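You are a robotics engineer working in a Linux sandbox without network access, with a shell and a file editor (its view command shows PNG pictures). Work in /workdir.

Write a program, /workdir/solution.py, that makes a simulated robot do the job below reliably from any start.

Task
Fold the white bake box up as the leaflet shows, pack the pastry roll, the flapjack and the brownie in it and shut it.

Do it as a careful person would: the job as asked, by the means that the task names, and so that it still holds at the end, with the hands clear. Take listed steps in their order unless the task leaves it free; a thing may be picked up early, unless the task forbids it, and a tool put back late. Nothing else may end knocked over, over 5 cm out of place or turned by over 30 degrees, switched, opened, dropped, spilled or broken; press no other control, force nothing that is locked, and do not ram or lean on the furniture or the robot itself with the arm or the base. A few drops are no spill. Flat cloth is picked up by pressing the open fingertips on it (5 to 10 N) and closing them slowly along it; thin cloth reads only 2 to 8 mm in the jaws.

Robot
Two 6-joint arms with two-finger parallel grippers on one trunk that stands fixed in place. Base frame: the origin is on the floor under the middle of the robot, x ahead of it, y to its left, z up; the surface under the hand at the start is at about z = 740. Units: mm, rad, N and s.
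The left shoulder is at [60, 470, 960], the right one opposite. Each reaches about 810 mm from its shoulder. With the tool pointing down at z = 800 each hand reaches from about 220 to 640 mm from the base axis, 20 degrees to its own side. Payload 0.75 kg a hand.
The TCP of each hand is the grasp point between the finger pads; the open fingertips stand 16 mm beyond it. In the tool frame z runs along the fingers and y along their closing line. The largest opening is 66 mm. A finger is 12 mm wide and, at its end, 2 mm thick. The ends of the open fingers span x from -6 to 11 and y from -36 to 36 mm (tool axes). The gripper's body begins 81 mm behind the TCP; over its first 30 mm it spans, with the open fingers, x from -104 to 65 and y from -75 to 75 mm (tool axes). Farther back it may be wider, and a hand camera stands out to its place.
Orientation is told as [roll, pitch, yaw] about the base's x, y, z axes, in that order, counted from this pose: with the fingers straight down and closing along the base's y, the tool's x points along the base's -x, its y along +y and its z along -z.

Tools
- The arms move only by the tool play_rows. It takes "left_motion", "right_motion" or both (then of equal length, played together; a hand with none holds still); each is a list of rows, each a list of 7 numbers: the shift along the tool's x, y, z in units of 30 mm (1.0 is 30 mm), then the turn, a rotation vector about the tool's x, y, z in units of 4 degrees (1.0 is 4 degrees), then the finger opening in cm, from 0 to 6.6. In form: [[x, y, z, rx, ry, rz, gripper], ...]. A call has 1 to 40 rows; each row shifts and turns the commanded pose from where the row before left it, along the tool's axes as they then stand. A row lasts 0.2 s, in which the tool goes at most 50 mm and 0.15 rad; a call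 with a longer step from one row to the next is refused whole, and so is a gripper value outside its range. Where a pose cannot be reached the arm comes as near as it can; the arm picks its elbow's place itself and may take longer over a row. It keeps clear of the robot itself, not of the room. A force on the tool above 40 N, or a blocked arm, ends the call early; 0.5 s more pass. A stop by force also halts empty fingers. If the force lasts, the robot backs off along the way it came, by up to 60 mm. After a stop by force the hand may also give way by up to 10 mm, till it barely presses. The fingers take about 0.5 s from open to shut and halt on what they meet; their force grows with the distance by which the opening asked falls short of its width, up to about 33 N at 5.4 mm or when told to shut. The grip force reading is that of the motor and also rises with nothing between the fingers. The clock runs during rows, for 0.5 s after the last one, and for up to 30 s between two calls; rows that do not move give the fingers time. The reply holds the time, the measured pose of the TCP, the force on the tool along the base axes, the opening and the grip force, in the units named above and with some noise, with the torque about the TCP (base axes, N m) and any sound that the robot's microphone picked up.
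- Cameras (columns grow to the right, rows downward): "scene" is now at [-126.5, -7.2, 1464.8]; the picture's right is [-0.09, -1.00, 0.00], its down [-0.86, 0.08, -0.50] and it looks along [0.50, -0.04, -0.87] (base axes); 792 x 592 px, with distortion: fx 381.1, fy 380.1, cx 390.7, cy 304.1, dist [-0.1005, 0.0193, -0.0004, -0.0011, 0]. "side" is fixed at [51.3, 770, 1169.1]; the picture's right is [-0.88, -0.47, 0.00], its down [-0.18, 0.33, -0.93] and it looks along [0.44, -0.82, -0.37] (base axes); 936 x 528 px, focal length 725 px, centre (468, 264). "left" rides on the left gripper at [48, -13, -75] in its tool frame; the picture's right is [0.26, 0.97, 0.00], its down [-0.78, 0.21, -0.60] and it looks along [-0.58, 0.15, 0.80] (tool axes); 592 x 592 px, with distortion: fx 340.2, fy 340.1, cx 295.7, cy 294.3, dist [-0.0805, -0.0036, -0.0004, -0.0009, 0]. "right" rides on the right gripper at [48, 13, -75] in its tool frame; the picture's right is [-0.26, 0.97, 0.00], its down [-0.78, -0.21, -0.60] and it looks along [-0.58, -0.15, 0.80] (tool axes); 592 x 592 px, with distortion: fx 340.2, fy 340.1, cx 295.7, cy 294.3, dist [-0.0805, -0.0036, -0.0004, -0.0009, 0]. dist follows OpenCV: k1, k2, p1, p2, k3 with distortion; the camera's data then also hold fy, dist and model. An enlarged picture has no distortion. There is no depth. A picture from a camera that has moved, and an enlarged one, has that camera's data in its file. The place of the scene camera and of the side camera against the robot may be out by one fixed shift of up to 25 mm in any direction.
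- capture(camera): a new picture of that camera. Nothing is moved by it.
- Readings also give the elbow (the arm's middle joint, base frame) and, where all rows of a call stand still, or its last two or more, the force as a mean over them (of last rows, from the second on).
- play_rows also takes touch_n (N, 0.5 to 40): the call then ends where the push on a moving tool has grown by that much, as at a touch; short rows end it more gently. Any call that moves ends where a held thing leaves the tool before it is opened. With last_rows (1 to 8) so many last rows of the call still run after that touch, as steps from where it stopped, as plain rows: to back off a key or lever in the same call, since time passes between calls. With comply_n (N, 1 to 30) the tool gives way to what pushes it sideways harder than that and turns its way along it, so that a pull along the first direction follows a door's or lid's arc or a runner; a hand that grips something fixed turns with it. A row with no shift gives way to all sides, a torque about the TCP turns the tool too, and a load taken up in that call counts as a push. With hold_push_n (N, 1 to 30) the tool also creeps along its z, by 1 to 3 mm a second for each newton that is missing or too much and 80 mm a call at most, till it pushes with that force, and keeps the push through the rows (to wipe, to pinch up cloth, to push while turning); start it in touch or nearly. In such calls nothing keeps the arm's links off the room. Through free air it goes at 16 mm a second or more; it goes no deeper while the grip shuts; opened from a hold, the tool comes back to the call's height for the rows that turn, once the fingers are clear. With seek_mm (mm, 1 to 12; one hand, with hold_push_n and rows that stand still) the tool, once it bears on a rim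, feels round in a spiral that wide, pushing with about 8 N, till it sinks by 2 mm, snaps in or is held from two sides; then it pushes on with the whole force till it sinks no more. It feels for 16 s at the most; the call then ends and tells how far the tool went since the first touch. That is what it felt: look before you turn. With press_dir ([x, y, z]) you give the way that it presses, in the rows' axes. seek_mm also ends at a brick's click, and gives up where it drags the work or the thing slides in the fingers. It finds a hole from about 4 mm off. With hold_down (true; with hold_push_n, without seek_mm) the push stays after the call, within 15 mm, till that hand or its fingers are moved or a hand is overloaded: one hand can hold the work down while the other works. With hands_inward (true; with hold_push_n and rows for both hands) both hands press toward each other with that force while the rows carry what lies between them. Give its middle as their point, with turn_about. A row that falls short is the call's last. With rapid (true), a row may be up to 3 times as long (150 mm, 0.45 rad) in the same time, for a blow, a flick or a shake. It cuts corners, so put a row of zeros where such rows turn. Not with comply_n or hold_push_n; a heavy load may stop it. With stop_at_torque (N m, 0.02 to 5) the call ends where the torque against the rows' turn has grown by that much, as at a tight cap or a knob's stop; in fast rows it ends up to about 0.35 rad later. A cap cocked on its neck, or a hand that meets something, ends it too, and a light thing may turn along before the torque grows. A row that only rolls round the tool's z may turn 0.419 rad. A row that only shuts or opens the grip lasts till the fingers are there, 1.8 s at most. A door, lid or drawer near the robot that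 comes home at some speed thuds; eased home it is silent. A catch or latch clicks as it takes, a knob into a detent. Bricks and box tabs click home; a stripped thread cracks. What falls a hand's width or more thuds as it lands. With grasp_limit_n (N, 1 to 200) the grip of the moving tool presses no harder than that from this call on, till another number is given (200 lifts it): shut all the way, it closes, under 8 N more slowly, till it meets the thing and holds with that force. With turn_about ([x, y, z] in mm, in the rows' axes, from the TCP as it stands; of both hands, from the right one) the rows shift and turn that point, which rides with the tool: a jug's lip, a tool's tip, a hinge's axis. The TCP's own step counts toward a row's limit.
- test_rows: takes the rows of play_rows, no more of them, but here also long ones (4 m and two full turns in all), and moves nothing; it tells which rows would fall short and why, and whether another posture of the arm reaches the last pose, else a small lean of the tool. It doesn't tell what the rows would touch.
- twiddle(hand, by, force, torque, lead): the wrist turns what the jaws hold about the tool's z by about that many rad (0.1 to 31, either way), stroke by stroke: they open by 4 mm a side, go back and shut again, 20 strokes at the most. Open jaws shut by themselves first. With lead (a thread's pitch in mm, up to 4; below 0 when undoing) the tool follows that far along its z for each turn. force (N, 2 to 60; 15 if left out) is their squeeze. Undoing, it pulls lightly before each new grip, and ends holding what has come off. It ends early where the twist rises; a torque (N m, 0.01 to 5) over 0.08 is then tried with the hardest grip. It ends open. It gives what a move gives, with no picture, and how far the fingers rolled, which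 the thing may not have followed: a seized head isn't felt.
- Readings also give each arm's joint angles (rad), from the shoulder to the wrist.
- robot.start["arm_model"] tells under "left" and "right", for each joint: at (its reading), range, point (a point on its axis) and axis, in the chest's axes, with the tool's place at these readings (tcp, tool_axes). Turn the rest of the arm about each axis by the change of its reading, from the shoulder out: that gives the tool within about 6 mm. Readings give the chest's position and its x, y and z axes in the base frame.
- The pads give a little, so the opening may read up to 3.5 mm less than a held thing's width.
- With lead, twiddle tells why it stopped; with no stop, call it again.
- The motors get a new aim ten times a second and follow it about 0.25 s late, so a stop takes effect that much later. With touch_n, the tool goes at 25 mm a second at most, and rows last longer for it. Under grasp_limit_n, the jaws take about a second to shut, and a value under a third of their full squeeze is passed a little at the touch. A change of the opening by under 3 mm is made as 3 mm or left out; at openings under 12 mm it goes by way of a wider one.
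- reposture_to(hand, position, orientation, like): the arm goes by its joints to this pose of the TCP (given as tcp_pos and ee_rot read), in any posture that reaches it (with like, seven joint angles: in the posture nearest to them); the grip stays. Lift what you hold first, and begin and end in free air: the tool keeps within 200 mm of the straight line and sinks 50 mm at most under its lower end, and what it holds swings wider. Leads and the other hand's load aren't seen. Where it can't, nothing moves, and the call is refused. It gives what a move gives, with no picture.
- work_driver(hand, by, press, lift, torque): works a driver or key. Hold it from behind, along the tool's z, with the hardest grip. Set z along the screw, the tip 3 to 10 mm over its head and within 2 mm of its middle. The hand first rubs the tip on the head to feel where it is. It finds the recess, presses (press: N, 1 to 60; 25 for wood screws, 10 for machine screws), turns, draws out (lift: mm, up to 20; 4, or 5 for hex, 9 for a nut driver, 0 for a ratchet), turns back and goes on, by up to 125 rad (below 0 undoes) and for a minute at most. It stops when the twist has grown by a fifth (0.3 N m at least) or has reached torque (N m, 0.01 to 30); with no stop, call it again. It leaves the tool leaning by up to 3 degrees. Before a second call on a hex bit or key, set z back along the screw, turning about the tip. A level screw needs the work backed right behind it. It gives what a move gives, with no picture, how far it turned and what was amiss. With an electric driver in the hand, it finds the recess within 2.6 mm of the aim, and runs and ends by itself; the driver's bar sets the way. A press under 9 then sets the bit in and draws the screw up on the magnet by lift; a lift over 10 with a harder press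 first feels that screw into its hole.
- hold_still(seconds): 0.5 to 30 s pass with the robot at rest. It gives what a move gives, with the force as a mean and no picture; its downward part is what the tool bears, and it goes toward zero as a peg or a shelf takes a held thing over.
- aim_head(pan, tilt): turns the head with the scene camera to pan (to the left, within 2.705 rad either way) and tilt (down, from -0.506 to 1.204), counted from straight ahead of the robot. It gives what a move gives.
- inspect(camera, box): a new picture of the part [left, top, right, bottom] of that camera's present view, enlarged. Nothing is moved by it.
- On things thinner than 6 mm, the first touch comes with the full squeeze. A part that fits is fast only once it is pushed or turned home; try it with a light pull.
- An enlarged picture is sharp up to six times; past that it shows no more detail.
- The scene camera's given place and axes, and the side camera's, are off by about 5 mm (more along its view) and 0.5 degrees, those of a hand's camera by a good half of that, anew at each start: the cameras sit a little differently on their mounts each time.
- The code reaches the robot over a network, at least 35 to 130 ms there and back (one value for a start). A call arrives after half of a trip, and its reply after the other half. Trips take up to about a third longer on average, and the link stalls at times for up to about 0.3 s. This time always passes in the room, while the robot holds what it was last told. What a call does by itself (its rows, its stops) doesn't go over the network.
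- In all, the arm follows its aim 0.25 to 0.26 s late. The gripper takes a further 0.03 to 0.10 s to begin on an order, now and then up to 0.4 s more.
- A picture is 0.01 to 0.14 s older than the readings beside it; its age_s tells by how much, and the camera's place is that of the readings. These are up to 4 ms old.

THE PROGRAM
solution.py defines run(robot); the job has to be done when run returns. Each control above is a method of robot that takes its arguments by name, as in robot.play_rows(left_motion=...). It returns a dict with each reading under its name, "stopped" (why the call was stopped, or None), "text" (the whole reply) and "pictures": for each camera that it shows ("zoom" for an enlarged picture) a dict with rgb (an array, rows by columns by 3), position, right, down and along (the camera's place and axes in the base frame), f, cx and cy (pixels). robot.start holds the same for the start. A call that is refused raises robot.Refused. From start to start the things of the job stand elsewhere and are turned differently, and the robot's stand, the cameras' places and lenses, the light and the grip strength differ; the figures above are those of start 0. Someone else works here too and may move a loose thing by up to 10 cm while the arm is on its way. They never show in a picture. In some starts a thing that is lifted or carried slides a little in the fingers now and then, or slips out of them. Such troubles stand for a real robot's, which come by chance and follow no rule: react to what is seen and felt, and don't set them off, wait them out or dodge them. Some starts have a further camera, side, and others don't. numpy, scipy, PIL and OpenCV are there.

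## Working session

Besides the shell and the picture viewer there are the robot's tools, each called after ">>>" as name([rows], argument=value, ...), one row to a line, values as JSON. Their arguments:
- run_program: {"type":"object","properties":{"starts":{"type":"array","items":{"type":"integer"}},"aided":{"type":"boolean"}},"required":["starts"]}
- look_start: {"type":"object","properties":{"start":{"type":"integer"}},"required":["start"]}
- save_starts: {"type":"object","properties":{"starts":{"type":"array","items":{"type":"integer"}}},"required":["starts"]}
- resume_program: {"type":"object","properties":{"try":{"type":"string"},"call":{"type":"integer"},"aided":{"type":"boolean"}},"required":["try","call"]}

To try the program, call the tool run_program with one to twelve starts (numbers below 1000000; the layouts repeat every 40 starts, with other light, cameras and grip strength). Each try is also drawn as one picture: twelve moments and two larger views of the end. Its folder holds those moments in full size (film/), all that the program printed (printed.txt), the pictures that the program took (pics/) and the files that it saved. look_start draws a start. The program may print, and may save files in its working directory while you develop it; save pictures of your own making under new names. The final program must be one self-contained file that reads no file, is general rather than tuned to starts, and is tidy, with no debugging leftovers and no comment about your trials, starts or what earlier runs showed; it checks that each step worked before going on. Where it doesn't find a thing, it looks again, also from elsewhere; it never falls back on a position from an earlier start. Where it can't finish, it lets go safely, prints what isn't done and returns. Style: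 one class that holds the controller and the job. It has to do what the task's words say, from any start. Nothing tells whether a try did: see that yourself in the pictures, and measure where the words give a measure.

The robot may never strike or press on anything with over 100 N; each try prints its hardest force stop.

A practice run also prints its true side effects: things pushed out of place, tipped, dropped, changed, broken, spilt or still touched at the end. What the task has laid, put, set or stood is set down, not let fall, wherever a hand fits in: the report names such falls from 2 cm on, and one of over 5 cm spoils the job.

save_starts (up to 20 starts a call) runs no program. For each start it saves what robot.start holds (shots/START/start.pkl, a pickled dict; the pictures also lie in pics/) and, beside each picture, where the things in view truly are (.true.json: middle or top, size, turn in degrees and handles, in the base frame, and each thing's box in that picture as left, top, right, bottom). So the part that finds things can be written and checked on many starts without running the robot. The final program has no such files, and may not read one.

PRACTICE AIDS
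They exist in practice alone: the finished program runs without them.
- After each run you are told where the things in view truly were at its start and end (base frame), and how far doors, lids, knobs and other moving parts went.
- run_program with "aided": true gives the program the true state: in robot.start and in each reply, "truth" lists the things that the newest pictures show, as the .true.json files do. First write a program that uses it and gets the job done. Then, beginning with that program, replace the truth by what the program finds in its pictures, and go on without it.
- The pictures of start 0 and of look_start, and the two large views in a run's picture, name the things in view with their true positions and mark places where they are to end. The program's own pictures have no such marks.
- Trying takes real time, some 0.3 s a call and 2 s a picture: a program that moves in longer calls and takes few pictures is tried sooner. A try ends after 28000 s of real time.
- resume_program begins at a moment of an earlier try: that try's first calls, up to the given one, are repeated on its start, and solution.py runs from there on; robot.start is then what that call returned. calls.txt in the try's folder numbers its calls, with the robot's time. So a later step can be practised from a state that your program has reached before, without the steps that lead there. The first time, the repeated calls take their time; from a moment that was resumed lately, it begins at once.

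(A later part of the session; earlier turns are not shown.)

```bash
cd /workdir && cat src/p3.py
```

```text
    # ------------------------------------------------------------ moving the box

    def insist(self, done, act, tries=4, measure=None):
        """Acts until done() holds; after a try that went wrong the hands draw back and the box is measured anew."""
        for _ in range(tries):
            if done():
                return
            try:
                act()
            except self.troubles as trouble:
                print(f'trying again, as {trouble}')
                self.withdraw()
                doubtful = [name for name in HINGES if self.doubt[name] > 5]
                measure() if measure and doubtful else self.survey(*doubtful)
        if not done():
            raise RuntimeError(f'{tries} tries did not do it')

    def misplaced(self, target):
        return np.hypot(*(self.box - target)[:2]) + 2.5 * abs(wrap(self.box[2] - target[2]))

    def draw_near(self):
        """Presses the fingertips on the flat blank and draws it, without turning it, to where it is easy to reach."""
        def target():
            return np.array([408 + max(0, -0.8 * wrap(self.box[2], 180)), FOR_WALLS[1], self.box[2]])

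        def act():
            flip = self.best_flip(lambda f: [self.pose((0, -30, CARD), 90 + f)])
            self.hover(lambda: self.pose((0, -30, CARD), 90 + flip, opening=66), height=60)
            self.land(RIGHT, self.pose((0, -30, CARD), 90 + flip, opening=66), 5)
            self.box = target()
            self.move(RIGHT, self.pose((0, -30, CARD), 90 + flip), speed=60)
            self.survey()

        self.insist(lambda: self.misplaced(target()) < 30, act)

    def place(self, target, tolerance=12):
        self.insist(lambda: self.misplaced(target) < tolerance, lambda: self.carry_box(target), 7)

    def carry_box(self, target):
        """Pinches a side wall that stands, the nearer if both do, and slides the box by it towards the target."""
        wall, sx = ('right side', -1) if self.angle['right side'] > 60 else ('left side', 1)
        turn = wrap(target[2] - self.box[2])
        end = np.array([*(target[:2] if abs(turn) < 80 else self.box[:2]), self.box[2] + np.clip(turn, -80, 80)])

        def pose(flip, box=None):
            box = self.box if box is None else box
            return placed(self.spot(wall, (sx * 121, 0, 0)), box), rz(box[2]) @ tilted(90 + flip), 22

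        flip = self.best_flip(lambda f: [pose(f, box) for box in np.linspace(self.box, end, 4)])
        self.hover(lambda: pose(flip), height=max(85, self.box_height() + 25))
        self.descend(RIGHT, pose(flip))
        self.squeeze(RIGHT, 0, 15)
        if self.opening(RIGHT) < 0.9 or self.lag(RIGHT)[2] > 8:
            raise RuntimeError('the wall is not between the fingers')
        self.move(RIGHT, *[pose(flip, box)[:2] for box in np.linspace(self.box, end, 4)[1:]], speed=80, spin=0.3)
        self.box = end
        self.squeeze(RIGHT, 22)
        self.survey()

    # ------------------------------------------------------------ creasing

    def hinge(self, name):
        """A point of a hinge that lies flat, the way to its panel's free edge, and the distance to that edge."""
        _, at, way, shape = PANELS[name]
        length = 54.8 if name == 'top' else max((np.array(shape) - at) @ way)
        return np.array([*at, CARD]), np.array([*way, 0.]), length

    def crease(self, name, least, rest, station=None):
        """Folds a panel up, with the box at a station, till it stays at the least angle (late on, nearly at it)."""
        def over(flip):
            at, way, length = self.hinge(name)
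            return self.stand(at - way * 8, bearing(way), 0, 66, flip)

        def act():
            if station is None:
                self.draw_near()
            else:
                self.place(station, 32 if count['rounds'] else 12)
            count['rounds'] += 1
            at, way, _ = self.hinge(name)
            flip = self.best_flip(lambda f: [self.stand(at - way * 15, bearing(way), roll, 50, f)
                                             for roll in (0, 20, 40)])
            if np.linalg.norm(self.aim(RIGHT) - over(flip)[0]) > 120:
                self.hover(lambda: over(flip), name, height=max(80, self.box_height() + 25))
            if self.angle[name] < (36 if count['rounds'] < 4 else 47):
                self.pry(name, flip, count['misses'])
            elif self.angle[name] < 66:
                self.bend(name, flip, rest / KEPT_SHARE)
            else:
                self.stroke(name, flip, rest / KEPT_SHARE + 4 * count['strokes'])
                count['strokes'] += 1
            self.hover(lambda: over(flip), name)
            count['misses'] += self.angle[name] < 6

        count = dict(rounds=0, misses=0, strokes=0)
        self.insist(lambda: self.angle[name] >= least - max(count['strokes'] - 3, 0), act, 14)

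    def pry(self, name, flip, misses):
        """One fingertip stands on the card by the hinge; the other pinches the free edge and rolls it up."""
        at, way, length = self.hinge(name)
        angle = self.angle[name]
        width = min(66, length * cos(angle) + 19)
        gap = min(7.5, (width - length * cos(angle)) / 2)
        foot, inward = at + way * (length * cos(angle) + gap - width), -rz(self.box[2]) @ way
        level = (0.7, 1.5, -0.1, 2.3, -0.9)[misses % 5] - np.degrees(CARD / width)

        def pose(roll, width, opening=None):
            return self.stand(foot, bearing(way), roll, width, flip, opening)

        def load(roll):
            return 3 * inward - (10.5 + 2 * sin(roll)) * EZ

        def holds():
            return angle > 16 or self.last['right_finger_force'] > 2

        self.land(RIGHT, pose(level, width), 8)
        limit = min(self.reach(lambda r: pose(r, 40), range(0, 54, 2)) - 2, 40 if name == 'top' else 20 + 6 * angle)
        self.move(RIGHT, pose(level, width - gap, width - gap - 7), (), (None, None, None, 3 * inward - 9 * EZ),
                  grasp_limit_n=8)
        if holds():
            now, roll = self.opening(RIGHT), 7
            self.expect(name, angle + 8, 15)
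            self.move(RIGHT, (*pose(3, now, now - 7), load(0)), pose(roll, now, now - 7),
                      spin=0.1 if angle < 6 else 0.2)
            while holds() and roll < limit and self.opening(RIGHT) > gap + length * cos(80 - roll):
                now, roll = self.opening(RIGHT), min(roll + 15, limit)
                self.move(RIGHT, (*pose(roll, now - 2, now - 9), load(roll)), spin=0.22)
            if holds():
                self.wait(4)
            now = self.opening(RIGHT)
            self.expect(name, max(angle + 15 * (angle > 16), 0.55 * (angle + 1.2 * roll) - 2), 12)
            self.move(RIGHT, (*pose(roll / 2, now, now - 4), -7 * EZ))
            self.move(RIGHT, (*pose(roll / 2, width), -2 * EZ), speed=15)
        self.squeeze(RIGHT, width)
        self.move(RIGHT, (*pose(0, width), ZERO))

    def bend(self, name, flip, peak):
        """Grips a raised panel by its faces, close to the hinge, and bends it on."""
        at, way, length = self.hinge(name)

        def pose(roll, opening=None):
            return self.stand(at + 13 * (cos(roll) * EZ - sin(roll) * way), bearing(way), roll, 0, flip, opening)

        roll, width = np.clip(self.angle[name] - 60, -17, 0), min(60, length * cos(self.angle[name]) + 16)
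        outer = at + way * (length * cos(self.angle[name]) + 9) + 2 * EZ
        self.descend(RIGHT, self.stand(outer - (way * cos(roll) + EZ * sin(roll)) * width, bearing(way), roll, width,
                                       flip))
        self.doubt[name] = 30
        self.move(RIGHT, pose(roll, 0), (), (), speed=25, grasp_limit_n=24)
        self.wait(1)
        self.move(RIGHT, pose(0))
        if not 0.9 < self.opening(RIGHT) < 18:
            raise RuntimeError('the panel is not between the fingers')
        most = self.reach(pose, range(0, int(min(peak - 89, 55)), 2))
        self.move(RIGHT, pose(min(most, 11)), pose(min(most, 22)), spin=0.35)
        if self.opening(RIGHT) > 6:
            most = min(most, 22)
            self.expect(name, 45, 15)
        else:
            self.move(RIGHT, *[pose(roll) for roll in np.linspace(min(most, 22), most, 4)[1:]], spin=0.35)
            self.expect(name, KEPT_SHARE * (90 + most), 10)
        self.wait(8)
        self.move(RIGHT, pose(most / 2), pose(0))
        self.squeeze(RIGHT, 20 + length * cos(self.angle[name]))

    def stroke(self, name, flip, peak):
        """One fingertip stands on the card inside the hinge; the other sweeps the raised panel over towards it."""
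        at, way, length = self.hinge(name)

        def edge(angle):
            return -length * cos(angle) - 1.5 * sin(angle), length * sin(angle) - 1.5 * cos(angle) - 1.5

        def touching(angle, most):
            """Roll and opening at which the moving finger holds the panel at this angle."""
            x, z = edge(angle)
            far, slope = np.hypot(inside - x, z), bearing((inside - x, z))
            roll = most if angle > 120 else min(most, slope - np.degrees(np.arcsin(min(14 / far, 1))))
            if angle < roll + 85:
                return roll, far * (cos(slope - roll) - 0.095 * sin(slope - roll))
            return roll, (inside * sin(angle) + 1.5 + 1.5 * cos(angle)) / sin(angle - roll)

        def pose(roll, width, opening=None):
            return self.stand(at - way * inside, bearing(way), roll, min(width, 66), flip, opening)

        start = self.angle[name]
        x, z = edge(start)
        inside = min(length - 4, np.sqrt(63.5 ** 2 - z * z) + x)
        roll, width = touching(start, min(38, start - 52))
        self.land(RIGHT, pose(roll, width + 6), 8)
        most, inward = self.reach(lambda r: pose(r, 25), range(int(roll), 40, 2)) - 1, -rz(self.box[2]) @ way
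        slant = np.tan(np.radians(most + 5))
        peak = min(peak, max(a for a in range(90, 170) if edge(a)[0] < inside + edge(a)[1] * slant))
        self.expect(name, KEPT_SHARE * peak, 15)
        for angle in (*np.arange(start + 12, peak - 8, 20), peak):
            roll, width = touching(angle, min(most, angle - 52))
            self.move(RIGHT, (*pose(roll, width, width - 1), 2 * inward - 9 * EZ), spin=0.25, speed=20,
                      grasp_limit_n=200)
            if self.lag(RIGHT)[2] > 9:
                raise RuntimeError('the finger is caught on the edge')
        self.wait(8)
        roll, width = touching(max(start, KEPT_SHARE * peak), most)
        tip, tool, grip = pose(roll, width + 7)
        self.move(RIGHT, (None, None, None, ZERO), (tip + 5 * EZ, tool, grip), speed=25)

    # ------------------------------------------------------------ the walls

    def fold_other_side(self):
        name = min(SIDES, key=self.angle.get)
        self.crease(name, 77, 88, FOR_WALLS + (25 * EX if name == 'right side' else ZERO))

    def pin(self, point, lean=33):
        """The left hand holds the card down with its shut fingertips."""
        pose = self.leaning(LEFT, point, lean)
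        self.travel(LEFT, pose, 78)
        self.land(LEFT, pose, 9, grasp_limit_n=10)

    def fold_ear(self, name, sx, sy):
        """Grips an ear from above, leaning clear of the left hand that holds the blank, and swings it far in."""
        wall = PANELS[name][0]

        def pose(angle, flip, upright=None, opening=None):
            point = self.spot(name, (sx * 125.5, sy * 106.7, 0), {name: angle, wall: upright or self.angle[wall]})
            to_hinge = sy * (sx * angle - 90)
            return self.pose(point, to_hinge + flip, 20 * (sy > 0), to_hinge, opening)

        if not self.load[LEFT].any():
            self.place(FOR_WALLS)
            self.pin((-sx * 72, 160, CARD))
        start, peak = self.angle[name], 148 - 5 * sy
        flip = self.best_flip(lambda f: [pose(a, f) for a in np.linspace(start, peak, 6)])
        self.hover(lambda: pose(start, flip, opening=24))
        self.descend(RIGHT, pose(start, flip))
        self.doubt[name] = 40
        self.squeeze(RIGHT, 0, 5)
        if self.opening(RIGHT) < 0.9 or self.lag(RIGHT)[2] > 8:
            raise RuntimeError('the ear is not between the fingers')
        self.move(RIGHT, *[pose(a, flip, 92) for a in np.linspace(start, peak, 11)[1:]])
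        self.wait(8)
        self.move(RIGHT, *[pose(a, flip, 90) for a in np.linspace(peak, 0.6 * peak, 5)[1:]])
        self.squeeze(RIGHT, 16)
        self.expect(name, KEPT_SHARE * peak, 8)
        self.rise(RIGHT, 80)
        self.look(name, hand=RIGHT)

    def fold_ears(self, side, sx):
        for name, sy in ((f'{side} front ear', 1), (f'{side} back ear', -1)):
            self.insist(lambda: self.angle[name] > 60, lambda: self.fold_ear(name, sx, sy))
        self.park(LEFT)

    def lift_front(self, kink):
        """The right hand holds the base while the left slides a finger under the inner wall and lifts the front.

        For the finger to get under it, the inner wall is first kinked up at the upper crease, by at least this angle.
        """
        def anchor(flip):
            return self.stand((0, -15, CARD), 90, 30, 0, flip)

        def pose(y, z, width=46):
            tool = rz(self.box[2]) @ ry(-10) @ rx(-np.interp(y, (70, 110), (48, 38))) @ DOWN
            return self.world((-15, y, z)) - tool[:, 1] * width / 2, tool, width

        if self.angle['front'] < 10:
            self.crease('top', kink, 20, FOR_WALLS)
        self.place(FOR_WALLS, 20)
        flip = self.best_flip(lambda f: [anchor(f)])
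        self.hover(lambda: anchor(flip), height=max(80, self.box_height() + 20))
        self.land(RIGHT, anchor(flip), 11)
        _, y, z = self.spot('inner', (0, 180, -1.5))
        low = max(3.5, z - 24)
        under = y - 0.78 * (z - low)
        reach, turn = np.hypot(under - 74, low), bearing((under - 74, low))
        path = [(74 + min(r, reach) * cos(a), min(r, reach) * sin(a))
                for r, a in ((95, 11), (87, 23), (77, 42), (73, 60), (72, 78), (72, 96)) if a > turn + 4]
        self.travel(LEFT, pose(y + 9, low, 60), 90)
        self.move(LEFT, pose(y + 9, low + 8, 60), grasp_limit_n=200)
        self.settle(LEFT)
        self.expect('front', 52, 15)
        self.expect('top', self.angle['top'] + 8, 8)
        self.move(LEFT, pose(y + 7, low, 60), pose(under, low, 60), *[pose(*point) for point in path], speed=35)
        self.wait(8)
        self.move(LEFT, pose(95, 68), pose(118, 52), pose(149, 92), speed=60)
        self.rise(LEFT, 140)
        self.survey('front')

    def raise_front(self):
        kinks = itertools.count(8.5, 3)
        self.insist(lambda: self.angle['front'] > 38, lambda: self.lift_front(next(kinks)))

    def fold_over(self):
        """The right hand holds the back down while the left folds the inner wall over the ears, into the box.

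        One fingertip keeps the front wall nearly upright from outside while the other does the folding; that one sets
        the upper crease first, by pressing close to it. Then both hold the wall shut, with its tabs over their slots.
< truncated lines 294-484 >
...tertools.product(range(-30, 31, 10), (30, 38, 45), range(-24, 25, 6)):
                tip, tool = self.holding(name, spot + (turn + skew) * EZ, lean, tilt)
                body, q = tip + HAND_CORNERS @ tool.T, self.solve(LEFT, tip, tool)
                if q is not None and q[1] < 1.14 and np.linalg.norm(body[-1] - SHOULDER[LEFT]) < 594:
                    over_deck = (body[:, 0] < 210) & (body[:, 2] < 875)
                    cost = lean / 4 + abs(tilt) + 1.5 * abs(skew) + 100 * over_deck.any() + 20 * (abs(q[5]) > 2.6)
                    cost += 6 * unit(tool[:2, 2]) @ unit((SHOULDER[LEFT] - tip)[:2]) + 15 * (body[:4, 1].min() < 0)
                    options.append((cost + crowding, turn, skew, lean, tilt))
        return min(options, default=(np.inf, 0, 0, 0, 0))

    def handier(self, name, place, held, lean, tilt):
        """The shift (x, y, yaw) by which to slide a bake, held at that spot, so that it is easiest to take anew."""
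        away = unit((place - SHOULDER[LEFT]) * (1, 1, 0))
        shifts = [turn * EZ - pull * away for pull in (0, 20) for turn in (-35, -20, 0, 20, 35) if pull or turn]
        if (held != place)[:2].any():
            shifts = [30 * rz(way)[:, 0] for way in range(0, 360, 45)]
        options = [(self.grasp(name, place)[0], ZERO)]
        for shift in shifts:
            tip, tool = self.holding(name, held + shift, lean, tilt)
            if self.solve(LEFT, tip - 4 * EZ, tool) is not None:
                cost = self.grasp(name, place + shift)[0] + max(0, 5 - self.gap(name, place + shift))
                options.append((cost + 2 + abs(shift[2]) / 20, shift))
        return min(options, key=lambda option: option[0])[1]

    def put(self, name):
        """Takes a bake, with a soft grip, and sets it down in its lane of the box.

        A square-edged bake would slip from a tilted hand, and a long one would droop if held by its end. Then it is
        only slid to where a level hand can take it by the middle.
        """
        self.park(RIGHT)
        known = self.bakes[name]
        cost, turn, skew, lean, tilt = self.grasp(name, known)
        if cost == np.inf:
            raise RuntimeError(f'the {name} is out of reach')
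        in_box = self.in_box(known)
        crowded = in_box or self.gap(name, known) < 15
        tip, tool = self.holding(name, known + (turn + skew) * EZ, lean, tilt)
        lookout = tip - 25 * unit(tool[:, 2] * (1, 1, 0)) + (60 if crowded else 42) * EZ
        self.travel(LEFT, (lookout, tool, min(66, BAKES[name][1] + 22)), 85)
        self.move(LEFT, (lookout,))
        self.settle(LEFT)
        mark, place, height = self.sight_bake(name, (0, 12, 24) if crowded and name in self.fallen else (0,))
        if mark < 1.3 and not in_box:
            self.find_bakes(name)
            if np.abs(self.bakes[name] - known)[:2].max() > 5:
                return
            self.travel(LEFT, (tip, tool, min(66, BAKES[name][1] + 22)), 85)
        if mark < 0.7 or (not height and (mark < 1.3 or in_box)):
            place, height = known, 0
        _, spot, opening = self.finger_places(name, place, turn, lean, height)
        held, shift = spot + (turn + skew) * EZ, ZERO
        if not in_box and (np.linalg.norm(spot - place) > 15 or (tilt and name != 'pastry roll')):
            shift = self.handier(name, place, held, lean, tilt)
        tip, _ = self.holding(name, held, lean, tilt, height)
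        self.take(tip, opening, BAKES[name][1], tilt, crowded)
        if self.opening(LEFT) < 15:
            self.squeeze(LEFT, opening)
        elif shift.any():
            self.slide_to(*self.holding(name, held + shift, lean, tilt))
        else:
            lane = self.world(BAKES[name][5] - (spot - place) @ rz(place[2] + turn)[:, 0] * EY)
            self.set_down(name, *self.holding(name, (*lane[:2], self.box[2] - 90), lean))

    def take(self, tip, opening, width, tilt, crowded):
        """Comes down astride a bake and grips it. Among others it goes by short steps and stops over what it meets."""
        over = int(self.aim(LEFT)[2] - tip[2]) if crowded else 30
        self.move(LEFT, (tip + over * EZ, None, opening), speed=40)
        for height in range(over - 5, 2, -5) if crowded else ():
            self.move(LEFT, (tip + height * EZ,), speed=40)
            if self.lag(LEFT)[2] > 3.5:
                self.move(LEFT, (self.aim(LEFT) + (self.lag(LEFT)[2] + 2) * EZ,), speed=40)
                break
        else:
            self.move(LEFT, (tip,), speed=40)
            if tilt:
                self.squeeze(LEFT, width + 7, 5)
                self.move(LEFT, (tip - abs(tilt) / 5 * EZ,))
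        self.squeeze(LEFT, 0, 5)

    def slide_to(self, tip, tool):
        """Slides the held bake over the sheet to this pose, and lets go."""
        tip = np.r_[tip[:2], self.aim(LEFT)[2]]
        self.move(LEFT, (tip, tool), speed=25, spin=0.3)
        self.squeeze(LEFT, self.opening(LEFT) + 9)
        self.move(LEFT, (tip + 15 * EZ, None, 60), (tip + 60 * EZ,), speed=50)

    def set_down(self, name, tip, tool):
        """Carries the held bake to this pose and lets go so narrowly that its neighbours stay clear of the walls."""
        self.carrying = name
        self.move(LEFT, (self.aim(LEFT) + 40 * EZ,), speed=50)
        self.rise(LEFT, 82)
        self.swing(LEFT, tip + 70 * EZ, tool)
        self.move(LEFT, (tip + 32 * EZ,), speed=50)
        self.settle(LEFT)
        if self.opening(LEFT) < 15:
            raise RuntimeError('it has slipped out of the fingers')
        self.move(LEFT, (tip,), speed=25)
        self.carrying = None
        width = self.opening(LEFT)
        self.squeeze(LEFT, width + 6)
        self.move(LEFT, (tip + 5 * EZ,), (tip + 15 * EZ, None, width + 10), (tip + 75 * EZ,), speed=50)

    def spread(self):
        """Opens the fingers between the two long bakes, to make room for the brownie."""
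        tip, tool, _ = self.pose((2, -16, 12), -90, 34, 90)
        self.travel(LEFT, (tip, tool, 0), 82)
        self.move(LEFT, (tip + 25 * EZ,), speed=60)
        self.settle(LEFT)
        self.move(LEFT, (tip,), speed=30)
        self.move(LEFT, *[(None, None, opening) for opening in range(5, 54, 4)], grasp_limit_n=6)
        self.move(LEFT, (None, None, 44), (tip + 70 * EZ,), speed=60)

    def packed(self, name, neatly=True):
        """Whether a bake is seen to lie in the box, clear of the lid's wings and flap, and neatly in its lane."""
        self.find_bakes(name)
        x, y, _ = self.local(placed(ZERO, self.bakes[name]))
        lane, askew = BAKES[name][5][0], abs(wrap(self.bakes[name][2] - self.box[2] - 90, 180))
        inside = abs(x) < 72 and -36 < y < 24
        if not neatly or name == 'brownie':
            return inside and (not neatly or abs(x) < 20)
        return inside and x * np.sign(lane) > 30 and (askew < 10 or abs(x) > 48)

    def pack(self, name):
        def act():
            self.place(FOR_PACKING, 25)
            if name == 'brownie' and not self.packed(name, False):
                self.spread()
            self.put(name)
            self.survey()

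        self.insist(lambda: self.packed(name), act, 10)

    # ------------------------------------------------------------ shutting

    def press(self, pose, force):
        self.move(RIGHT, (*pose, -force * EZ), speed=35)
        if self.lag(RIGHT)[2] > 10:
            raise RuntimeError('the lid does not give way')

    def sweep_lid(self, flip):
        """The right hand swings back wall and lid over, while the left keeps the box from sliding.

        A lid that is creased already is pushed close to its hinge, or its wings would come down on the ears.
        """
        def sweep(back, lid, along, lean, width=0, off=2.5):
            finger = self.spot('lid', (0, -125 - along, -off), {'back': back, 'lid': max(lid, self.angle['lid'])})
            return self.stand(finger - width * np.array([0, cos(lean), sin(lean)]), 90, lean, width, flip)

        back, lid, ahead = self.angle['back'], self.angle['lid'], rz(self.box[2]) @ EY
        if lid < 25:
            lean = min(70, 150 - back - lid)
            path = [(back, 0, 122, lean), (70, 0, 114, min(lean, 62)), (90, 0, 110, min(lean, 58)), (90, 12, 106, 56),
                    (90, 25, 102, 54), (90, 36, 96, 50), (90, 48, 90, 45), (90, 48, 46, 32)]
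        else:
            path = [(back, lid, 16, 48), (max(back, 70), lid + 4, 28, 40), (90, lid + 4, 43, 32), (90, 48, 43, 32)]
        stop, tool, _ = self.pose((0, 77, 40), -90, 48, 90)
        self.travel(LEFT, (stop + 25 * ahead, tool, 40), 90)
        self.move(LEFT, (stop + 12 * ahead,), (stop,), speed=50, grasp_limit_n=200)
        self.settle(LEFT)
        tip, tool, _ = sweep(*path[0], 0, 22)
        self.swing(RIGHT, tip - 60 * ahead + 40 * EZ, tool, 0)
        self.move(RIGHT, (tip,), grasp_limit_n=200)
        self.settle(RIGHT)
        self.doubt.update(dict.fromkeys(('back', 'lid', 'flap'), 25))
        for step in (*path, (90, 48, 43, 32, 65)):
            self.press(sweep(*step), 0)
        self.press(self.stand((0, -90, 40), 90, 42, 64, flip), 0)

    def tuck_flap(self, flip):
        """The right hand backs the rear wall while the left, astride the flap's hinge, takes the flap into the box."""
        def backing(lid):
            roll = 90 - lid + np.degrees(np.arcsin((1.5 - 1.5 * cos(lid) + 14.5 * sin(lid)) / 62))
            return self.stand((0, -75.5, 38), 90, roll, 62, flip)

        def astride(lid, flap, along=26, off=1.5):
            point = self.spot('flap', (0, -263.2 - along, -off), {'back': 89, 'lid': lid, 'flap': flap})
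            tool = rz(self.box[2]) @ rx(35 - lid) @ DOWN
            return self.world(point) - tool[:, 1] * 16.5, tool, 33

        flap, ahead = self.angle['flap'], rz(self.box[2]) @ EY
        self.press(backing(max(50, min(self.angle['lid'], 58))), 0)
        self.press(backing(58), 2)
        lid = np.clip(56.5 - 1.2 * self.lag(RIGHT)[2], 52, 63)
        tip, tool, grip = astride(lid, flap, 31, 16)
        self.move(LEFT, (self.aim(LEFT) + 30 * ahead,), (tip + 70 * ahead + 10 * EZ, tool, grip), (tip,))
        self.settle(LEFT)
        self.move(LEFT, *[astride(lid, *step) for step in np.linspace((flap, 31), (110, 26), 5)], speed=30)
        self.move(LEFT, *[astride(angle, 110) for angle in np.linspace(lid, 77, 4)[1:]], speed=30)
        for angle in (68, 78):
            self.press(backing(angle), 4)
        tip, tool, _ = astride(77, 110)
        self.move(LEFT, (tip - 20 * tool[:, 2], None, 36), (tip - 50 * tool[:, 2],), speed=50)
        self.press(backing(86), 4)

    def leave_lid(self, flip):
        """Both hands back away before they rise, so that a lid which springs up again cannot hook on them."""
        tip, tool = self.tip_pose(LEFT, self.goal[LEFT])
        self.move(LEFT, (tip - 60 * tool[:, 2],), speed=60)
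        x, y, z = self.local(self.aim(RIGHT))
        if abs(x) < 60:
            self.move(RIGHT, (self.world((x, y - 6, z + 10)), None, None, ZERO), speed=20)
            self.move(RIGHT, *[self.pose((0, behind, height), flip, lean, -90)
                               for behind, height, lean in ((-170, 95, 40), (-270, 110, 55)) if behind < y], speed=70)

    def shut_lid(self):
        flip = self.best_flip(lambda f: [self.stand((0, y, z), 90, lean, 0, f)
                                         for y, z, lean in ((-220, 90, 68), (-78, 162, 58), (-50, 50, 15))])
        try:
            self.sweep_lid(flip)
            self.tuck_flap(flip)
        finally:
            self.leave_lid(flip)
        self.measure_lid()

    def measure_lid(self):
        self.choose([dict(back=88, lid=lid, flap=88) for lid in (92, 86, 80, 74)]
                    + [dict(back=back, lid=lid, flap=55) for back in range(34, 67, 8) for lid in range(0, 57, 8)])
        self.survey('lid', *['flap'] * int(self.angle['back'] < 75))

    def press_lid(self):
        """Presses the tucked lid down level with the rim."""
        def level(flip):
            return self.pose((0, 50, 56), 90 + flip, opening=50)

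        flip = self.best_flip(lambda f: [level(f)])
        self.hover(lambda: level(flip), height=self.box_height() + 40)
        tip, tool, grip = level(flip)
        self.descend(RIGHT, (tip + 25 * EZ, tool, grip))
        self.settle(RIGHT)
        self.expect('lid', self.angle['lid'] + 5, 10)
        for height in (18, 12, 6):
            self.move(RIGHT, (tip + height * EZ,), speed=20)
            if self.lag(RIGHT)[2] > 4:
                raise RuntimeError('the lid does not give way')
        self.move(RIGHT, (tip, None, None, -1 * EZ), speed=20)
        self.wait(10)
        self.expect('lid', 92, 8)
        self.survey('lid')

    def shut(self):
        def raised():
            return 180 - self.angle['back'] - self.angle['lid']

        def act():
            if raised() > 17:
                self.place(FOR_PACKING, 25)
                self.shut_lid()
            else:
                pressed.append(raised())
                self.press_lid()

        pressed = []
        self.insist(lambda: raised() < (2.5 if pressed else 0.5), act, 7, self.measure_lid)

    # ------------------------------------------------------------ the job

    def steps(self):
        return [
            ('find the flat box', self.find_blank),
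            ('measure the right arm', lambda: self.calibrate(RIGHT)),
            ('draw the box near', self.draw_near),
            ('fold up the nearer side', lambda: self.crease(SIDES[int(cos(self.box[2]) < 0)], 77, 88)),
            ('turn the box square', lambda: self.place(FOR_WALLS)),
            ('measure both arms', lambda: self.calibrate(RIGHT, LEFT)),
            ('fold up the other side', self.fold_other_side),
            ('fold in the right ears', lambda: self.fold_ears('right', -1)),
            ('fold in the left ears', lambda: self.fold_ears('left', 1)),
            ('raise the front wall', self.raise_front),
            ('lock the front wall', self.fold_front),
            ('fold the right wing', lambda: self.crease('right wing', 88, 92, FOR_NEAR_WING)),
            ('fold the left wing', lambda: self.crease('left wing', 88, 94, FOR_FAR_WING)),
            ('fold the flap', lambda: self.crease('flap', 50, 58, FOR_FLAP)),
            ('raise the back wall', lambda: self.insist(lambda: self.angle['back'] > 24, self.raise_back)),
            *[(f'pack the {name}', lambda name=name: self.pack(name)) for name in BAKES],
            ('shut the lid', self.shut),
        ]

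    def work(self):
        steps = self.steps()
        try:
            while steps:
                steps[0][1]()
                print(f'done: {steps.pop(0)[0]}')
        except self.troubles as trouble:
            print(f'stopped, as {trouble}; not done: {", ".join(name for name, _ in steps)}')
            try:
                self.withdraw()
            except self.troubles as trouble:
                print(f'the hands could not be drawn back: {trouble}')


def run(robot):
    BakeBoxJob(robot).work()
```

```bash
cd /workdir && cat src/p2.py
```

```text
class BakeBoxJob:
    """The controller of both arms and the job. A step that fails raises RuntimeError."""

    def __init__(self, robot):
        self.robot, self.last = robot, robot.start
        self.troubles = (RuntimeError, robot.Refused)
        self.offset = {h: np.zeros(6) for h in HANDS}
        self.cam_error = {camera: np.zeros(6) for camera in (*HANDS, 'scene')}
        self.tints, self.scene = {}, None
        self.slide = {h: np.zeros(6) for h in HANDS}
        self.bias = {h: np.zeros((2, 6)) for h in HANDS}
        self.load = {h: ZERO for h in HANDS}
        self.grip = {h: 66. for h in HANDS}
        self.sent = {h: self.read_joints(h) for h in HANDS}
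        self.goal = dict(self.sent)
        self.box = np.array(FOR_WALLS, float)
        self.angle = dict.fromkeys(HINGES, 0.)
        self.doubt = dict.fromkeys(HINGES, 0.)
        self.bakes, self.fallen = {}, set()
        self.carrying, self.clicked = None, False

    # ------------------------------------------------------------ arms

    def call(self, name, **args):
        reply = getattr(self.robot, name)(**args)
        self.last = {**self.last, **reply}
        self.clicked |= bool(re.search('heard.*click', reply.get('text', '')))
        return reply

    def wait(self, seconds):
        self.call('hold_still', seconds=seconds)

    def opening(self, hand):
        return self.last[hand + '_opening']

    def read_joints(self, hand):
        coarse = np.delete(np.array(self.last[hand + '_joint angles'], float), 2)
        tool = Rotation.from_euler('xyz', self.last[hand + '_ee_rot']).as_matrix() @ DOWN
        fine = ik(hand, np.array(self.last[hand + '_tcp_pos'], float), tool, coarse)
        return coarse if fine is None or np.abs(fine - coarse).max() > 0.006 else (fine + coarse) / 2

    def tip_pose(self, hand, q):
        """The true middle of the fingertips and the tool's axes at these joint readings."""
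        p, tool = fk(hand, q + self.offset[hand])
        return p + tool @ TIP, tool

    def aim(self, hand):
        return self.tip_pose(hand, self.goal[hand])[0]

    def lag(self, hand):
        """How far the fingertips are from where they should be."""
        return self.tip_pose(hand, self.read_joints(hand))[0] - self.aim(hand)

    def solve(self, hand, tip, tool, near=None):
        """The joint readings for a pose, with the tool leant off the wrist's singular line; None out of reach."""
        for _ in range(25):
            q = ik(hand, tip - tool @ TIP, tool, None if near is None else near + self.offset[hand])
            if q is None:
                return None
            q = q - self.offset[hand]
            if abs(q[4]) > 0.15:
                break
            tool = rotmat(np.copysign(0.01, q[4]) * chain(hand, q + self.offset[hand])[3][4]) @ tool
        return q if (q > Q_MIN + 0.01).all() and (q < Q_MAX - 0.01).all() else None

    def drive(self, hand, q, load):
        """The joint command under which the soft arm comes to q, against its friction and pushing with the load."""
        g, slide = gravity(hand, q), self.slide[hand]
        sag = np.array([0, 3.0, 4.0, 15, 0, 0]) * g
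        friction = np.array([3.5, 17 + 0.7 * abs(g[1]), 10, 3.5, 4.5, 4.5])
        learnt = (self.bias[hand][0] * (1 - slide) + self.bias[hand][1] * (1 + slide)) / 2
        p, tool, points, axes = chain(hand, q)
        push = np.cross(axes, p + tool @ TIP - points) @ load / 1000 / STIFFNESS
        return np.clip(q + (slide * friction - sag) / 1000 + learnt + push, Q_MIN, Q_MAX)

    def rows(self, hand, q, grip, load):
        """The rows that take the commanded pose on to these joint angles, opening and push."""
        self.slide[hand] = np.clip(self.slide[hand] + (q - self.goal[hand]) / 0.002, -1, 1)
        command = self.drive(hand, q, load)
        (p0, t0), (p1, t1) = fk(hand, self.sent[hand]), fk(hand, command)
        twist = rotvec(t0.T @ t1)
        count = int(max(np.linalg.norm(p1 - p0) / 48, np.linalg.norm(twist) / 0.145)) + 1
        self.goal[hand], self.sent[hand], self.grip[hand], self.load[hand] = q, command, grip, load
        return [[*map(float, (t0 @ rotmat(twist * k / count)).T @ (p1 - p0) / count / 30),
                 *map(float, np.degrees(twist) / count / 4), float(np.clip(grip / 10, 0, 6.6))] for k in range(count)]

    def play(self, hand, steps, **options):
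        """Plays steps (joint angles, opening, push), going on where a call ends early for a harmless reason."""
        shortfalls = 0
        while steps:
            rows, owners = [], []
            for index, step in enumerate(steps):
                rows += self.rows(hand, *step)
                owners += [index] * (len(rows) - len(owners))
                if len(rows) > 34:
                    break
            reply, done = self.call('play_rows', **{hand + '_motion': rows}, **options), owners[-1] + 1
            stopped, short = reply['stopped'], re.search(r'out of reach.*?row (\d+)', reply['text'])
            if stopped or short:
                self.resync(hand)
            if short:
                done, shortfalls = owners[min(int(short.group(1)), len(owners)) - 1] + 1, shortfalls + 1
                if shortfalls > 5:
                    raise RuntimeError(f'the {hand} arm cannot follow')
            if stopped:
                other = HANDS[hand == LEFT]
                kept = self.goal[other], self.grip[other], self.load[other]
                self.resync(other)
                if self.carrying or 'left the tool' not in stopped:
                    raise RuntimeError(stopped)
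                self.call('play_rows', **{other + '_motion': self.rows(other, *kept)})
                row = re.search(r'row (\d+)', stopped)
                done = owners[min(int(row.group(1)), len(owners)) - 1] + 1 if row else done
                self.call('play_rows', **{hand + '_motion': self.rows(hand, *steps[done - 1])})
            steps = steps[done:]

    def resync(self, hand):
        """Makes the commanded pose the measured one, so that it is known again."""
        q = self.read_joints(hand)
        p, tool = fk(hand, q)
        try:
            self.call('reposture_to', hand=hand, position=p.tolist(),
                      orientation=Rotation.from_matrix(tool @ DOWN).as_euler('xyz').tolist())
        except self.robot.Refused:
            pass
        self.sent[hand], self.goal[hand] = q, np.clip(self.read_joints(hand), Q_MIN + 0.02, Q_MAX - 0.02)
        self.slide[hand], self.load[hand] = np.zeros(6), ZERO

    def move(self, hand, *points, speed=100, spin=0.45, **options):
        """Goes straight through points (tip, tool, opening, push); what is None or left out stays as it is."""
        q, steps = self.goal[hand], []
        old = (*self.tip_pose(hand, q), self.grip[hand], self.load[hand])
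        for point in points:
            new = [last if x is None else x for x, last in zip((*point, None, None, None, None), old)]
            twist = rotvec(new[1] @ old[1].T)
            count = int(np.ceil(max(np.linalg.norm(new[0] - old[0]) / speed, np.linalg.norm(twist) / spin,
                                    np.linalg.norm(new[3] - old[3]) / 15, 0.1) / 0.2))
            for u in np.arange(1, count + 1) / count:
                tip, _, grip, load = (a + u * (b - a) for a, b in zip(old, new))
                q = self.solve(hand, tip, rotmat(u * twist) @ old[1], q)
                if q is None:
                    raise RuntimeError(f'the {hand} hand cannot reach {np.round(new[0])}')
                steps.append((q, grip, load))
            old = new
        self.play(hand, steps, **options)

    def swing(self, hand, tip, tool, grip=None):
        """Goes by the joints through free air, with no part of the hand sinking under the lower end of the way."""
        start, end = self.goal[hand], self.solve(hand, tip, tool)
        if end is None:
            raise RuntimeError(f'the {hand} hand cannot reach {np.round(tip)}')

        def lowest(q):
            p, axes = self.tip_pose(hand, q)
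            return p[2] + (HAND_CORNERS @ axes[2]).min()

        change, floor, steps = np.abs(end - start), min(lowest(start), lowest(end)), []
        count = int(max(change @ [700, 650, 500, 200, 220, 0] / 26, change.sum() / 0.1, 1)) + 1
        for q in np.linspace(start, end, count + 1)[1:]:
            q = q - EY[[0, 1, 0, 0, 0, 0]] * max(floor - lowest(q), 0) / 400
            steps.append((q, self.grip[hand] if grip is None else grip, ZERO))
        self.play(hand, steps)

    def settle(self, hand):
        """In free air: takes out what friction and sag have left between the aim and the readings."""
        for _ in range(3):
            error, slide = self.goal[hand] - self.read_joints(hand), self.slide[hand]
            wrong = np.flatnonzero(np.abs(error) * [550, 500, 350, 200, 220, 60] > 1.2)
            if not len(wrong):
                return
            for j in wrong:
                if abs(slide[j]) > 0.9:
                    way = int(slide[j] > 0)
                    self.bias[hand][way, j] = np.clip(self.bias[hand][way, j] + 0.5 * error[j], -0.012, 0.012)
                slide[j] = np.sign(error[j])
            self.move(hand, (), ())

    def push(self, hand, force):
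        self.move(hand, (None, None, None, -force * EZ))

    def squeeze(self, hand, opening, force=200):
        self.move(hand, (None, None, opening), (), grasp_limit_n=force)

    def rise(self, hand, height):
        """Stops pushing and takes the fingertips up to this height over the table, drawing in where it must."""
        tip, tool = self.tip_pose(hand, self.goal[hand])
        if tip[2] < TABLE + height - 1 or self.load[hand].any():
            tip[2] = max(tip[2], TABLE + height)
            while np.linalg.norm(tip - 216 * tool[:, 2] - SHOULDER[hand]) > 602:
                tip = tip + 3 * unit(SHOULDER[hand] - tip)
            self.move(hand, (None, None, None, ZERO), (tip,), speed=120)

    def travel(self, hand, pose, height):
        """Goes, no lower than this height, to stand over a pose (tip, tool, opening)."""
        self.rise(hand, height)
        self.swing(hand, np.r_[pose[0][:2], max(TABLE + height, pose[0][2] + 15)], *pose[1:3])

    def descend(self, hand, pose):
        """Goes level to stand over a pose, then straight down to it."""
        self.move(hand, (np.r_[pose[0][:2], self.aim(hand)[2]], *pose[1:]), pose, speed=70)

    def land(self, hand, pose, force, **options):
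        """Comes down on a surface from above and presses on it."""
        tip, tool, grip = pose
        self.descend(hand, (tip + 8 * EZ, tool, grip))
        self.settle(hand)
        self.move(hand, (tip,), (None, None, None, -force * EZ), speed=20, **options)

    def park(self, hand):
        if np.linalg.norm(self.aim(hand) - REST[hand]) > 40:
            self.rise(hand, min(self.box_height() + 25, 230 if hand == RIGHT else 110))
            self.swing(hand, REST[hand], DOWN, 66)
            self.resync(hand)

    def withdraw(self):
        """Lets go of whatever is held, a bake only once it is low, and takes both hands out of the way."""
        carrying, self.carrying = self.carrying, None
        if carrying:
            self.fallen.add(carrying)
        for hand in HANDS:
            self.resync(hand)
            if hand == LEFT and carrying and self.opening(hand) > 15:
                low = np.r_[self.aim(hand)[:2], min(self.aim(hand)[2], TABLE + 14)]
                try:
                    self.move(hand, (low,), speed=25, touch_n=8)
                except self.troubles:
                    pass
            self.squeeze(hand, min(66, self.opening(hand) + (10 if hand == LEFT and self.bakes else 28)))
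        try:
            self.park(RIGHT)
        except self.troubles:
            pass
        self.park(LEFT)
        self.park(RIGHT)

    def best_flip(self, poses):
        """Which way round (0 or 180) the right hand goes through poses(flip) with the least roll of its wrist."""
        def roll(flip):
            q, most = None, 0
            for tip, tool, *_ in poses(flip):
                q = self.solve(RIGHT, tip, tool, q)
                if q is None:
                    break
                most = max(most, abs(q[5]))
            return most + 10 * (q is None)
        return min((0, 180), key=roll)

    def reach(self, pose, rolls):
        """The last of these rolls up to which the right hand follows pose(roll) smoothly."""
        q, best = self.goal[RIGHT], rolls[0]
        for roll in rolls:
            new = self.solve(RIGHT, *pose(roll)[:2], q)
            if new is None or new[1] > 1.05 or (roll > rolls[0] and np.abs(new - q).max() > 0.25):
                break
            best, q = roll, new
        return best

    # ------------------------------------------------------------ the box's frame

    def state(self, angles=()):
        return np.r_[self.box, list({**self.angle, **dict(angles)}.values())]

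    def world(self, point):
        return placed(point, self.box)

    def local(self, point):
        return (point - self.world(ZERO)) @ rz(self.box[2])

    def spot(self, panel, point, angles=()):
        """Where a point of the flat blank (z from the card's middle, inward) lies in the box's frame."""
        spins, shifts = frames(self.state(angles))
        return self.local(spins[INDEX[panel]] @ point + shifts[INDEX[panel]])

    def box_height(self):
        return np.vstack(panel_corners(self.state()))[:, 2].max() - TABLE

    def pose(self, point, spin, lean=0, way=0, opening=None):
        return self.world(point), rz(self.box[2]) @ tilted(spin, lean, way), opening

    def leaning(self, hand, point, lean, opening=0):
        """A pose at a point of the box with the wrist leant towards the shoulder, for reach."""
        tip = self.world(point)
        way = bearing(SHOULDER[hand] - tip)
        return tip, tilted(way + 180, lean, way), opening

    def stand(self, foot, way, roll, width, flip, opening=None):
        """A pose with one fingertip at the foot and the other that far off towards 'way', raised by the roll."""
        across = rz(way) @ [cos(roll), 0, sin(roll)]
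        return self.pose(foot + across * width / 2, way - 90 + flip, roll, way + 180,
                         width if opening is None else opening)

    def expect(self, name, angle, doubt):
        self.angle[name], self.doubt[name] = angle, doubt

    # ------------------------------------------------------------ seeing

    def view(self, camera, around=None, size=None):
        """A picture and its camera's true pose; of the scene camera also enlarged, around a point."""
        if around is None:
            pic = dict(self.call('capture', camera=camera)['pictures'][camera])
            self.scene = pic if camera == 'scene' else self.scene
        else:
            eye, axes = self.cam_pose(self.scene)
            middle, shape = project(self.scene, around, eye, axes), np.array(self.scene['rgb'].shape[1::-1])
            half = size * self.scene['f'] / np.linalg.norm(around - eye) * shape / shape[0]
            corner = np.clip(middle - half, 0, shape - 2 * half)
            box = np.r_[corner, corner + 2 * half].astype(int).tolist()
            pic = dict(self.call('inspect', camera=camera, box=box)['pictures']['zoom'])
        pic['camera'] = camera
        if camera in HANDS:
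            (eye, axes), (at, turned) = told_pose(pic), mount(camera)
            tool, read = rotmat(rotvec(axes @ turned.T)), self.read_joints(camera)
            q = ik(camera, eye - tool @ at, tool, read)
            pic['q'] = q if q is not None and np.abs(q - read).max() < 0.02 else read
            pic['opening'] = self.opening(camera)
        return prepare(pic), self.cam_pose(pic)

    def cam_pose(self, pic):
        camera = pic['camera']
        error = self.cam_error[camera]
        if camera == 'scene':
            eye, axes = told_pose(pic)
            return eye + error[:3], rotmat(error[3:]) @ axes
        (p, tool), (at, turned) = fk(camera, pic['q'] + self.offset[camera]), mount(camera, error)
        return p + tool @ at, tool @ turned

    def box_view(self):
        corners = np.vstack(panel_corners(self.state()))
        middle = (corners.min(0) + corners.max(0)) / 2
        return self.view('scene', middle, np.linalg.norm(corners - middle, axis=1).max() + 35)

    def fit(self, views, state, slack):
        """The state that suits the views, the views with their cameras eased to it, and the share of edges seen."""
        state, views = fit_box(views, state, np.r_[slack, slack, slack / 2.3, list(self.doubt.values())])
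        marks = edge_marks(views[0], state)
        return state, views, (marks > 0.5).sum() / max(len(marks), 70)

    def locate(self, view, yaws):
        """Searches the whole table for the box."""
        fits = [self.fit([view], np.r_[place, self.state()[3:]], 8)
                for place in search_box(view, self.state(), yaws)[:3]]
        return max(fits, key=lambda fit: fit[2], default=(self.state(), [view], 0))

    def look(self, *hinges, hand=None):
        """Measures the box, searching widely for the angles of these hinges. False if it isn't made out."""
        views = [self.box_view()]
        state, _, share = self.fit(views, self.state(), 10)
        if share < 0.7:
            other, _, other_share = self.locate(views[0], self.box[2] + np.arange(-40, 41, 4))
            state, share = (other, other_share) if other_share > share else (state, share)
        if share < 0.5:
            return False
        if hand:
            views.append(self.view(hand))
        state, views, _ = self.fit(views, state, 3)
        for name in hinges:
            k, group = 2 + INDEX[name], {name}
            for other in HINGES:
                group |= {other} if PANELS[other][0] in group else set()

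            def merit(angle):
                tried = np.r_[state[:k], angle, state[k + 1:]]
                seen = sum((edge_marks(view, tried, group) - 0.4).sum() for view in views)
                return seen - 0.5 * ((angle - self.angle[name]) / max(self.doubt[name], 8)) ** 2

            state[k] = max(np.arange(0, 111, 2.), key=merit)
        self.doubt.update(dict.fromkeys(hinges, 3.))
        state = self.fit(views, state, 2)[0] if hinges else state
        self.box, self.angle = np.r_[state[:2], wrap(state[2])], dict(zip(HINGES, state[3:]))
        return True

    def survey(self, *hinges):
        """Measures the box with both hands out of the way, searching the whole scene if need be."""
        for hand in HANDS:
            self.park(hand)
        for _ in range(3):
            if self.look(*hinges):
                return
            self.box = self.locate(self.view('scene'), np.arange(0, 360, 5))[0][:3]
        raise RuntimeError('the box is not to be made out')

    def choose(self, guesses):
        """Takes on the guess at some hinges' angles that best suits a picture of the box."""
        for hand in HANDS:
            self.park(hand)
        view = self.box_view()
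        self.doubt.update(dict.fromkeys(guesses[0], 3.))
        fits = [self.fit([view], self.state(guess), 8) for guess in guesses]
        state = max(fits, key=lambda fit: (edge_marks(fit[1][0], fit[0]) - 0.5).sum())[0]
        self.angle.update({name: state[2 + INDEX[name]] for name in guesses[0]})

    def hover(self, pose, *hinges, height=80):
        """Brings the right hand over pose() and measures the box from there."""
        for _ in range(3):
            before = pose()[0]
            self.travel(RIGHT, pose(), height)
            if not self.look(*hinges, hand=RIGHT):
                self.park(RIGHT)
                if not self.look(*hinges):
                    raise RuntimeError('the box is not to be made out')
            if np.linalg.norm(pose()[0] - before) < 30:
                return
        raise RuntimeError('the box keeps moving')

    def colour_view(self, camera, *zoom):
        """A view with each pixel's tint against the card's, and with where no black arm or finger hides it."""
        pic, cam = self.view(camera, *zoom)
        card, wood = self.tints[camera]
        rgb = cv2.GaussianBlur(pic['smooth'], (0, 0), 1)
        pic['tints'] = ((tints(rgb) - card) * WOOD.sum() / (wood - card).sum()).astype(np.float32)
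        black = (rgb[..., 0] < 0.28 * np.percentile(rgb[..., 0], 95)) & (pic['tints'][..., 0] < 0.2)
        pic['unhidden'] = 1 - (black & (pic['clear'] < 0.5)).astype(np.float32)
        return pic, cam

    def find_bakes(self, wanted):
        self.park(LEFT)
        for zoom in ((np.array([450, 90, TABLE]), 400), (np.array([430, -100, TABLE]), 450), ()):
            found = search_bakes(self.colour_view('scene', *zoom), self.fallen)
            self.bakes.update(found)
            if wanted in found:
                return
        raise RuntimeError(f'the {wanted} is not to be seen')

    def sight_bake(self, name, heights):
        """Mark and place of a bake in the left hand's view, and at which of these heights over the sheet it lies."""
        pic, (eye, axes) = self.colour_view(LEFT)
        known, fits = self.bakes[name], []
        ray = self.cam_pose(self.scene)[0] - placed(17 * EZ, known)
        for height in heights:
            start = known + ray * (1, 1, 0) * height / ray[2]
            seen, mark, _ = fit_bake((pic, (eye - height * EZ, axes)), name, start, 3, self.fallen)
            fits.append((mark - 0.15 * (height > 0), start + np.clip(seen - start, -9, 9) * (0.5, 0.5, 0), height))
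        return max(fits, key=lambda fit: fit[0])

    def find_blank(self):
        for hand in HANDS:
            self.resync(hand)
            self.park(hand)
        for pan, tilt in ((-0.1, 0.9), (-0.4, 0.9), (0.25, 0.9), (-0.1, 0.7)):
            self.call('aim_head', pan=pan, tilt=tilt)
            self.box = self.locate(self.view('scene'), np.arange(0, 360, 5))[0][:3]
            view = self.box_view()
            self.box = self.fit([view], self.state(), 8)[0][:3]
            match = match_outline(*view, self.state())
            if match:
                self.box[2] = wrap(self.box[2])
                return self.adjust([match], {})
        raise RuntimeError('the flat box is not to be seen')

    def calibrate(self, *hands):
        """Finds the arms' joint offsets and the cameras' true mounts from views of the flat blank."""
        for _ in range(3):
            start, matches, fingers = self.box.copy(), [match_outline(*self.box_view(), self.state())], {}
            for hand in hands:
                middle, pics = self.world((0, -60, 0)), []
                for x, y, z, *turn in VIEWS[hand]:
                    tip, tool = middle + (x, y, z), tilted(*turn)
                    if self.solve(hand, tip, tool) is not None:
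                        self.swing(hand, tip, tool, 66)
                        self.settle(hand)
                        view = self.view(hand)
                        pics.append(view[0])
                        matches.append(match_outline(*view, self.state()))
                fingers[hand] = match_fingers(hand, pics) if pics else None
                self.park(hand)
            self.survey()
            matches = [m for m in matches if m]
            cameras = [m['pic']['camera'] for m in matches]
            unmoved = self.misplaced(start) < 6
            if unmoved and 'scene' in cameras and all(cameras.count(hand) >= 3 for hand in hands):
                self.adjust(matches, fingers)
                for camera in set(cameras):
                    self.tints[camera] = np.median([m['tints'] for m in matches if m['pic']['camera'] == camera], 0)
                return
        raise RuntimeError('the cameras do not make out the flat box')

    def adjust(self, matches, fingers):
        """Takes on the joint offsets, camera mounts and place of the blank that explain all matches together."""
        spread = np.r_[[0.015, 0.015, 0.015, 0.05, 0.03, 0.05] * 2, ([3.] * 3 + [0.004] * 3) * 2,
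                       [15.] * 3, [0.01] * 3, 100, 100, 60]
        prior = np.r_[np.zeros(30), self.box]
        start = np.concatenate([*self.offset.values(), *self.cam_error.values(), self.box])

        def misfit(match, places, cam):
            return ((project(match['pic'], places, *cam) - match['found']) * match['normal']).sum(1)

        def residuals(y):
            *parts, self.box = np.split(y * spread + prior, range(6, 31, 6))
            self.offset, self.cam_error = dict(zip(HANDS, parts)), dict(zip(self.cam_error, parts[2:]))
            return np.concatenate([misfit(m, self.world(m['points']), self.cam_pose(m['pic'])) / 2 for m in matches]
                                  + [misfit(m, m['points'], mount(hand, self.cam_error[hand]))
                                     for hand, m in fingers.items()] + [y])

        residuals(least_squares(residuals, (start - prior) / spread, loss='soft_l1', f_scale=1.5, max_nfev=30).x)
```

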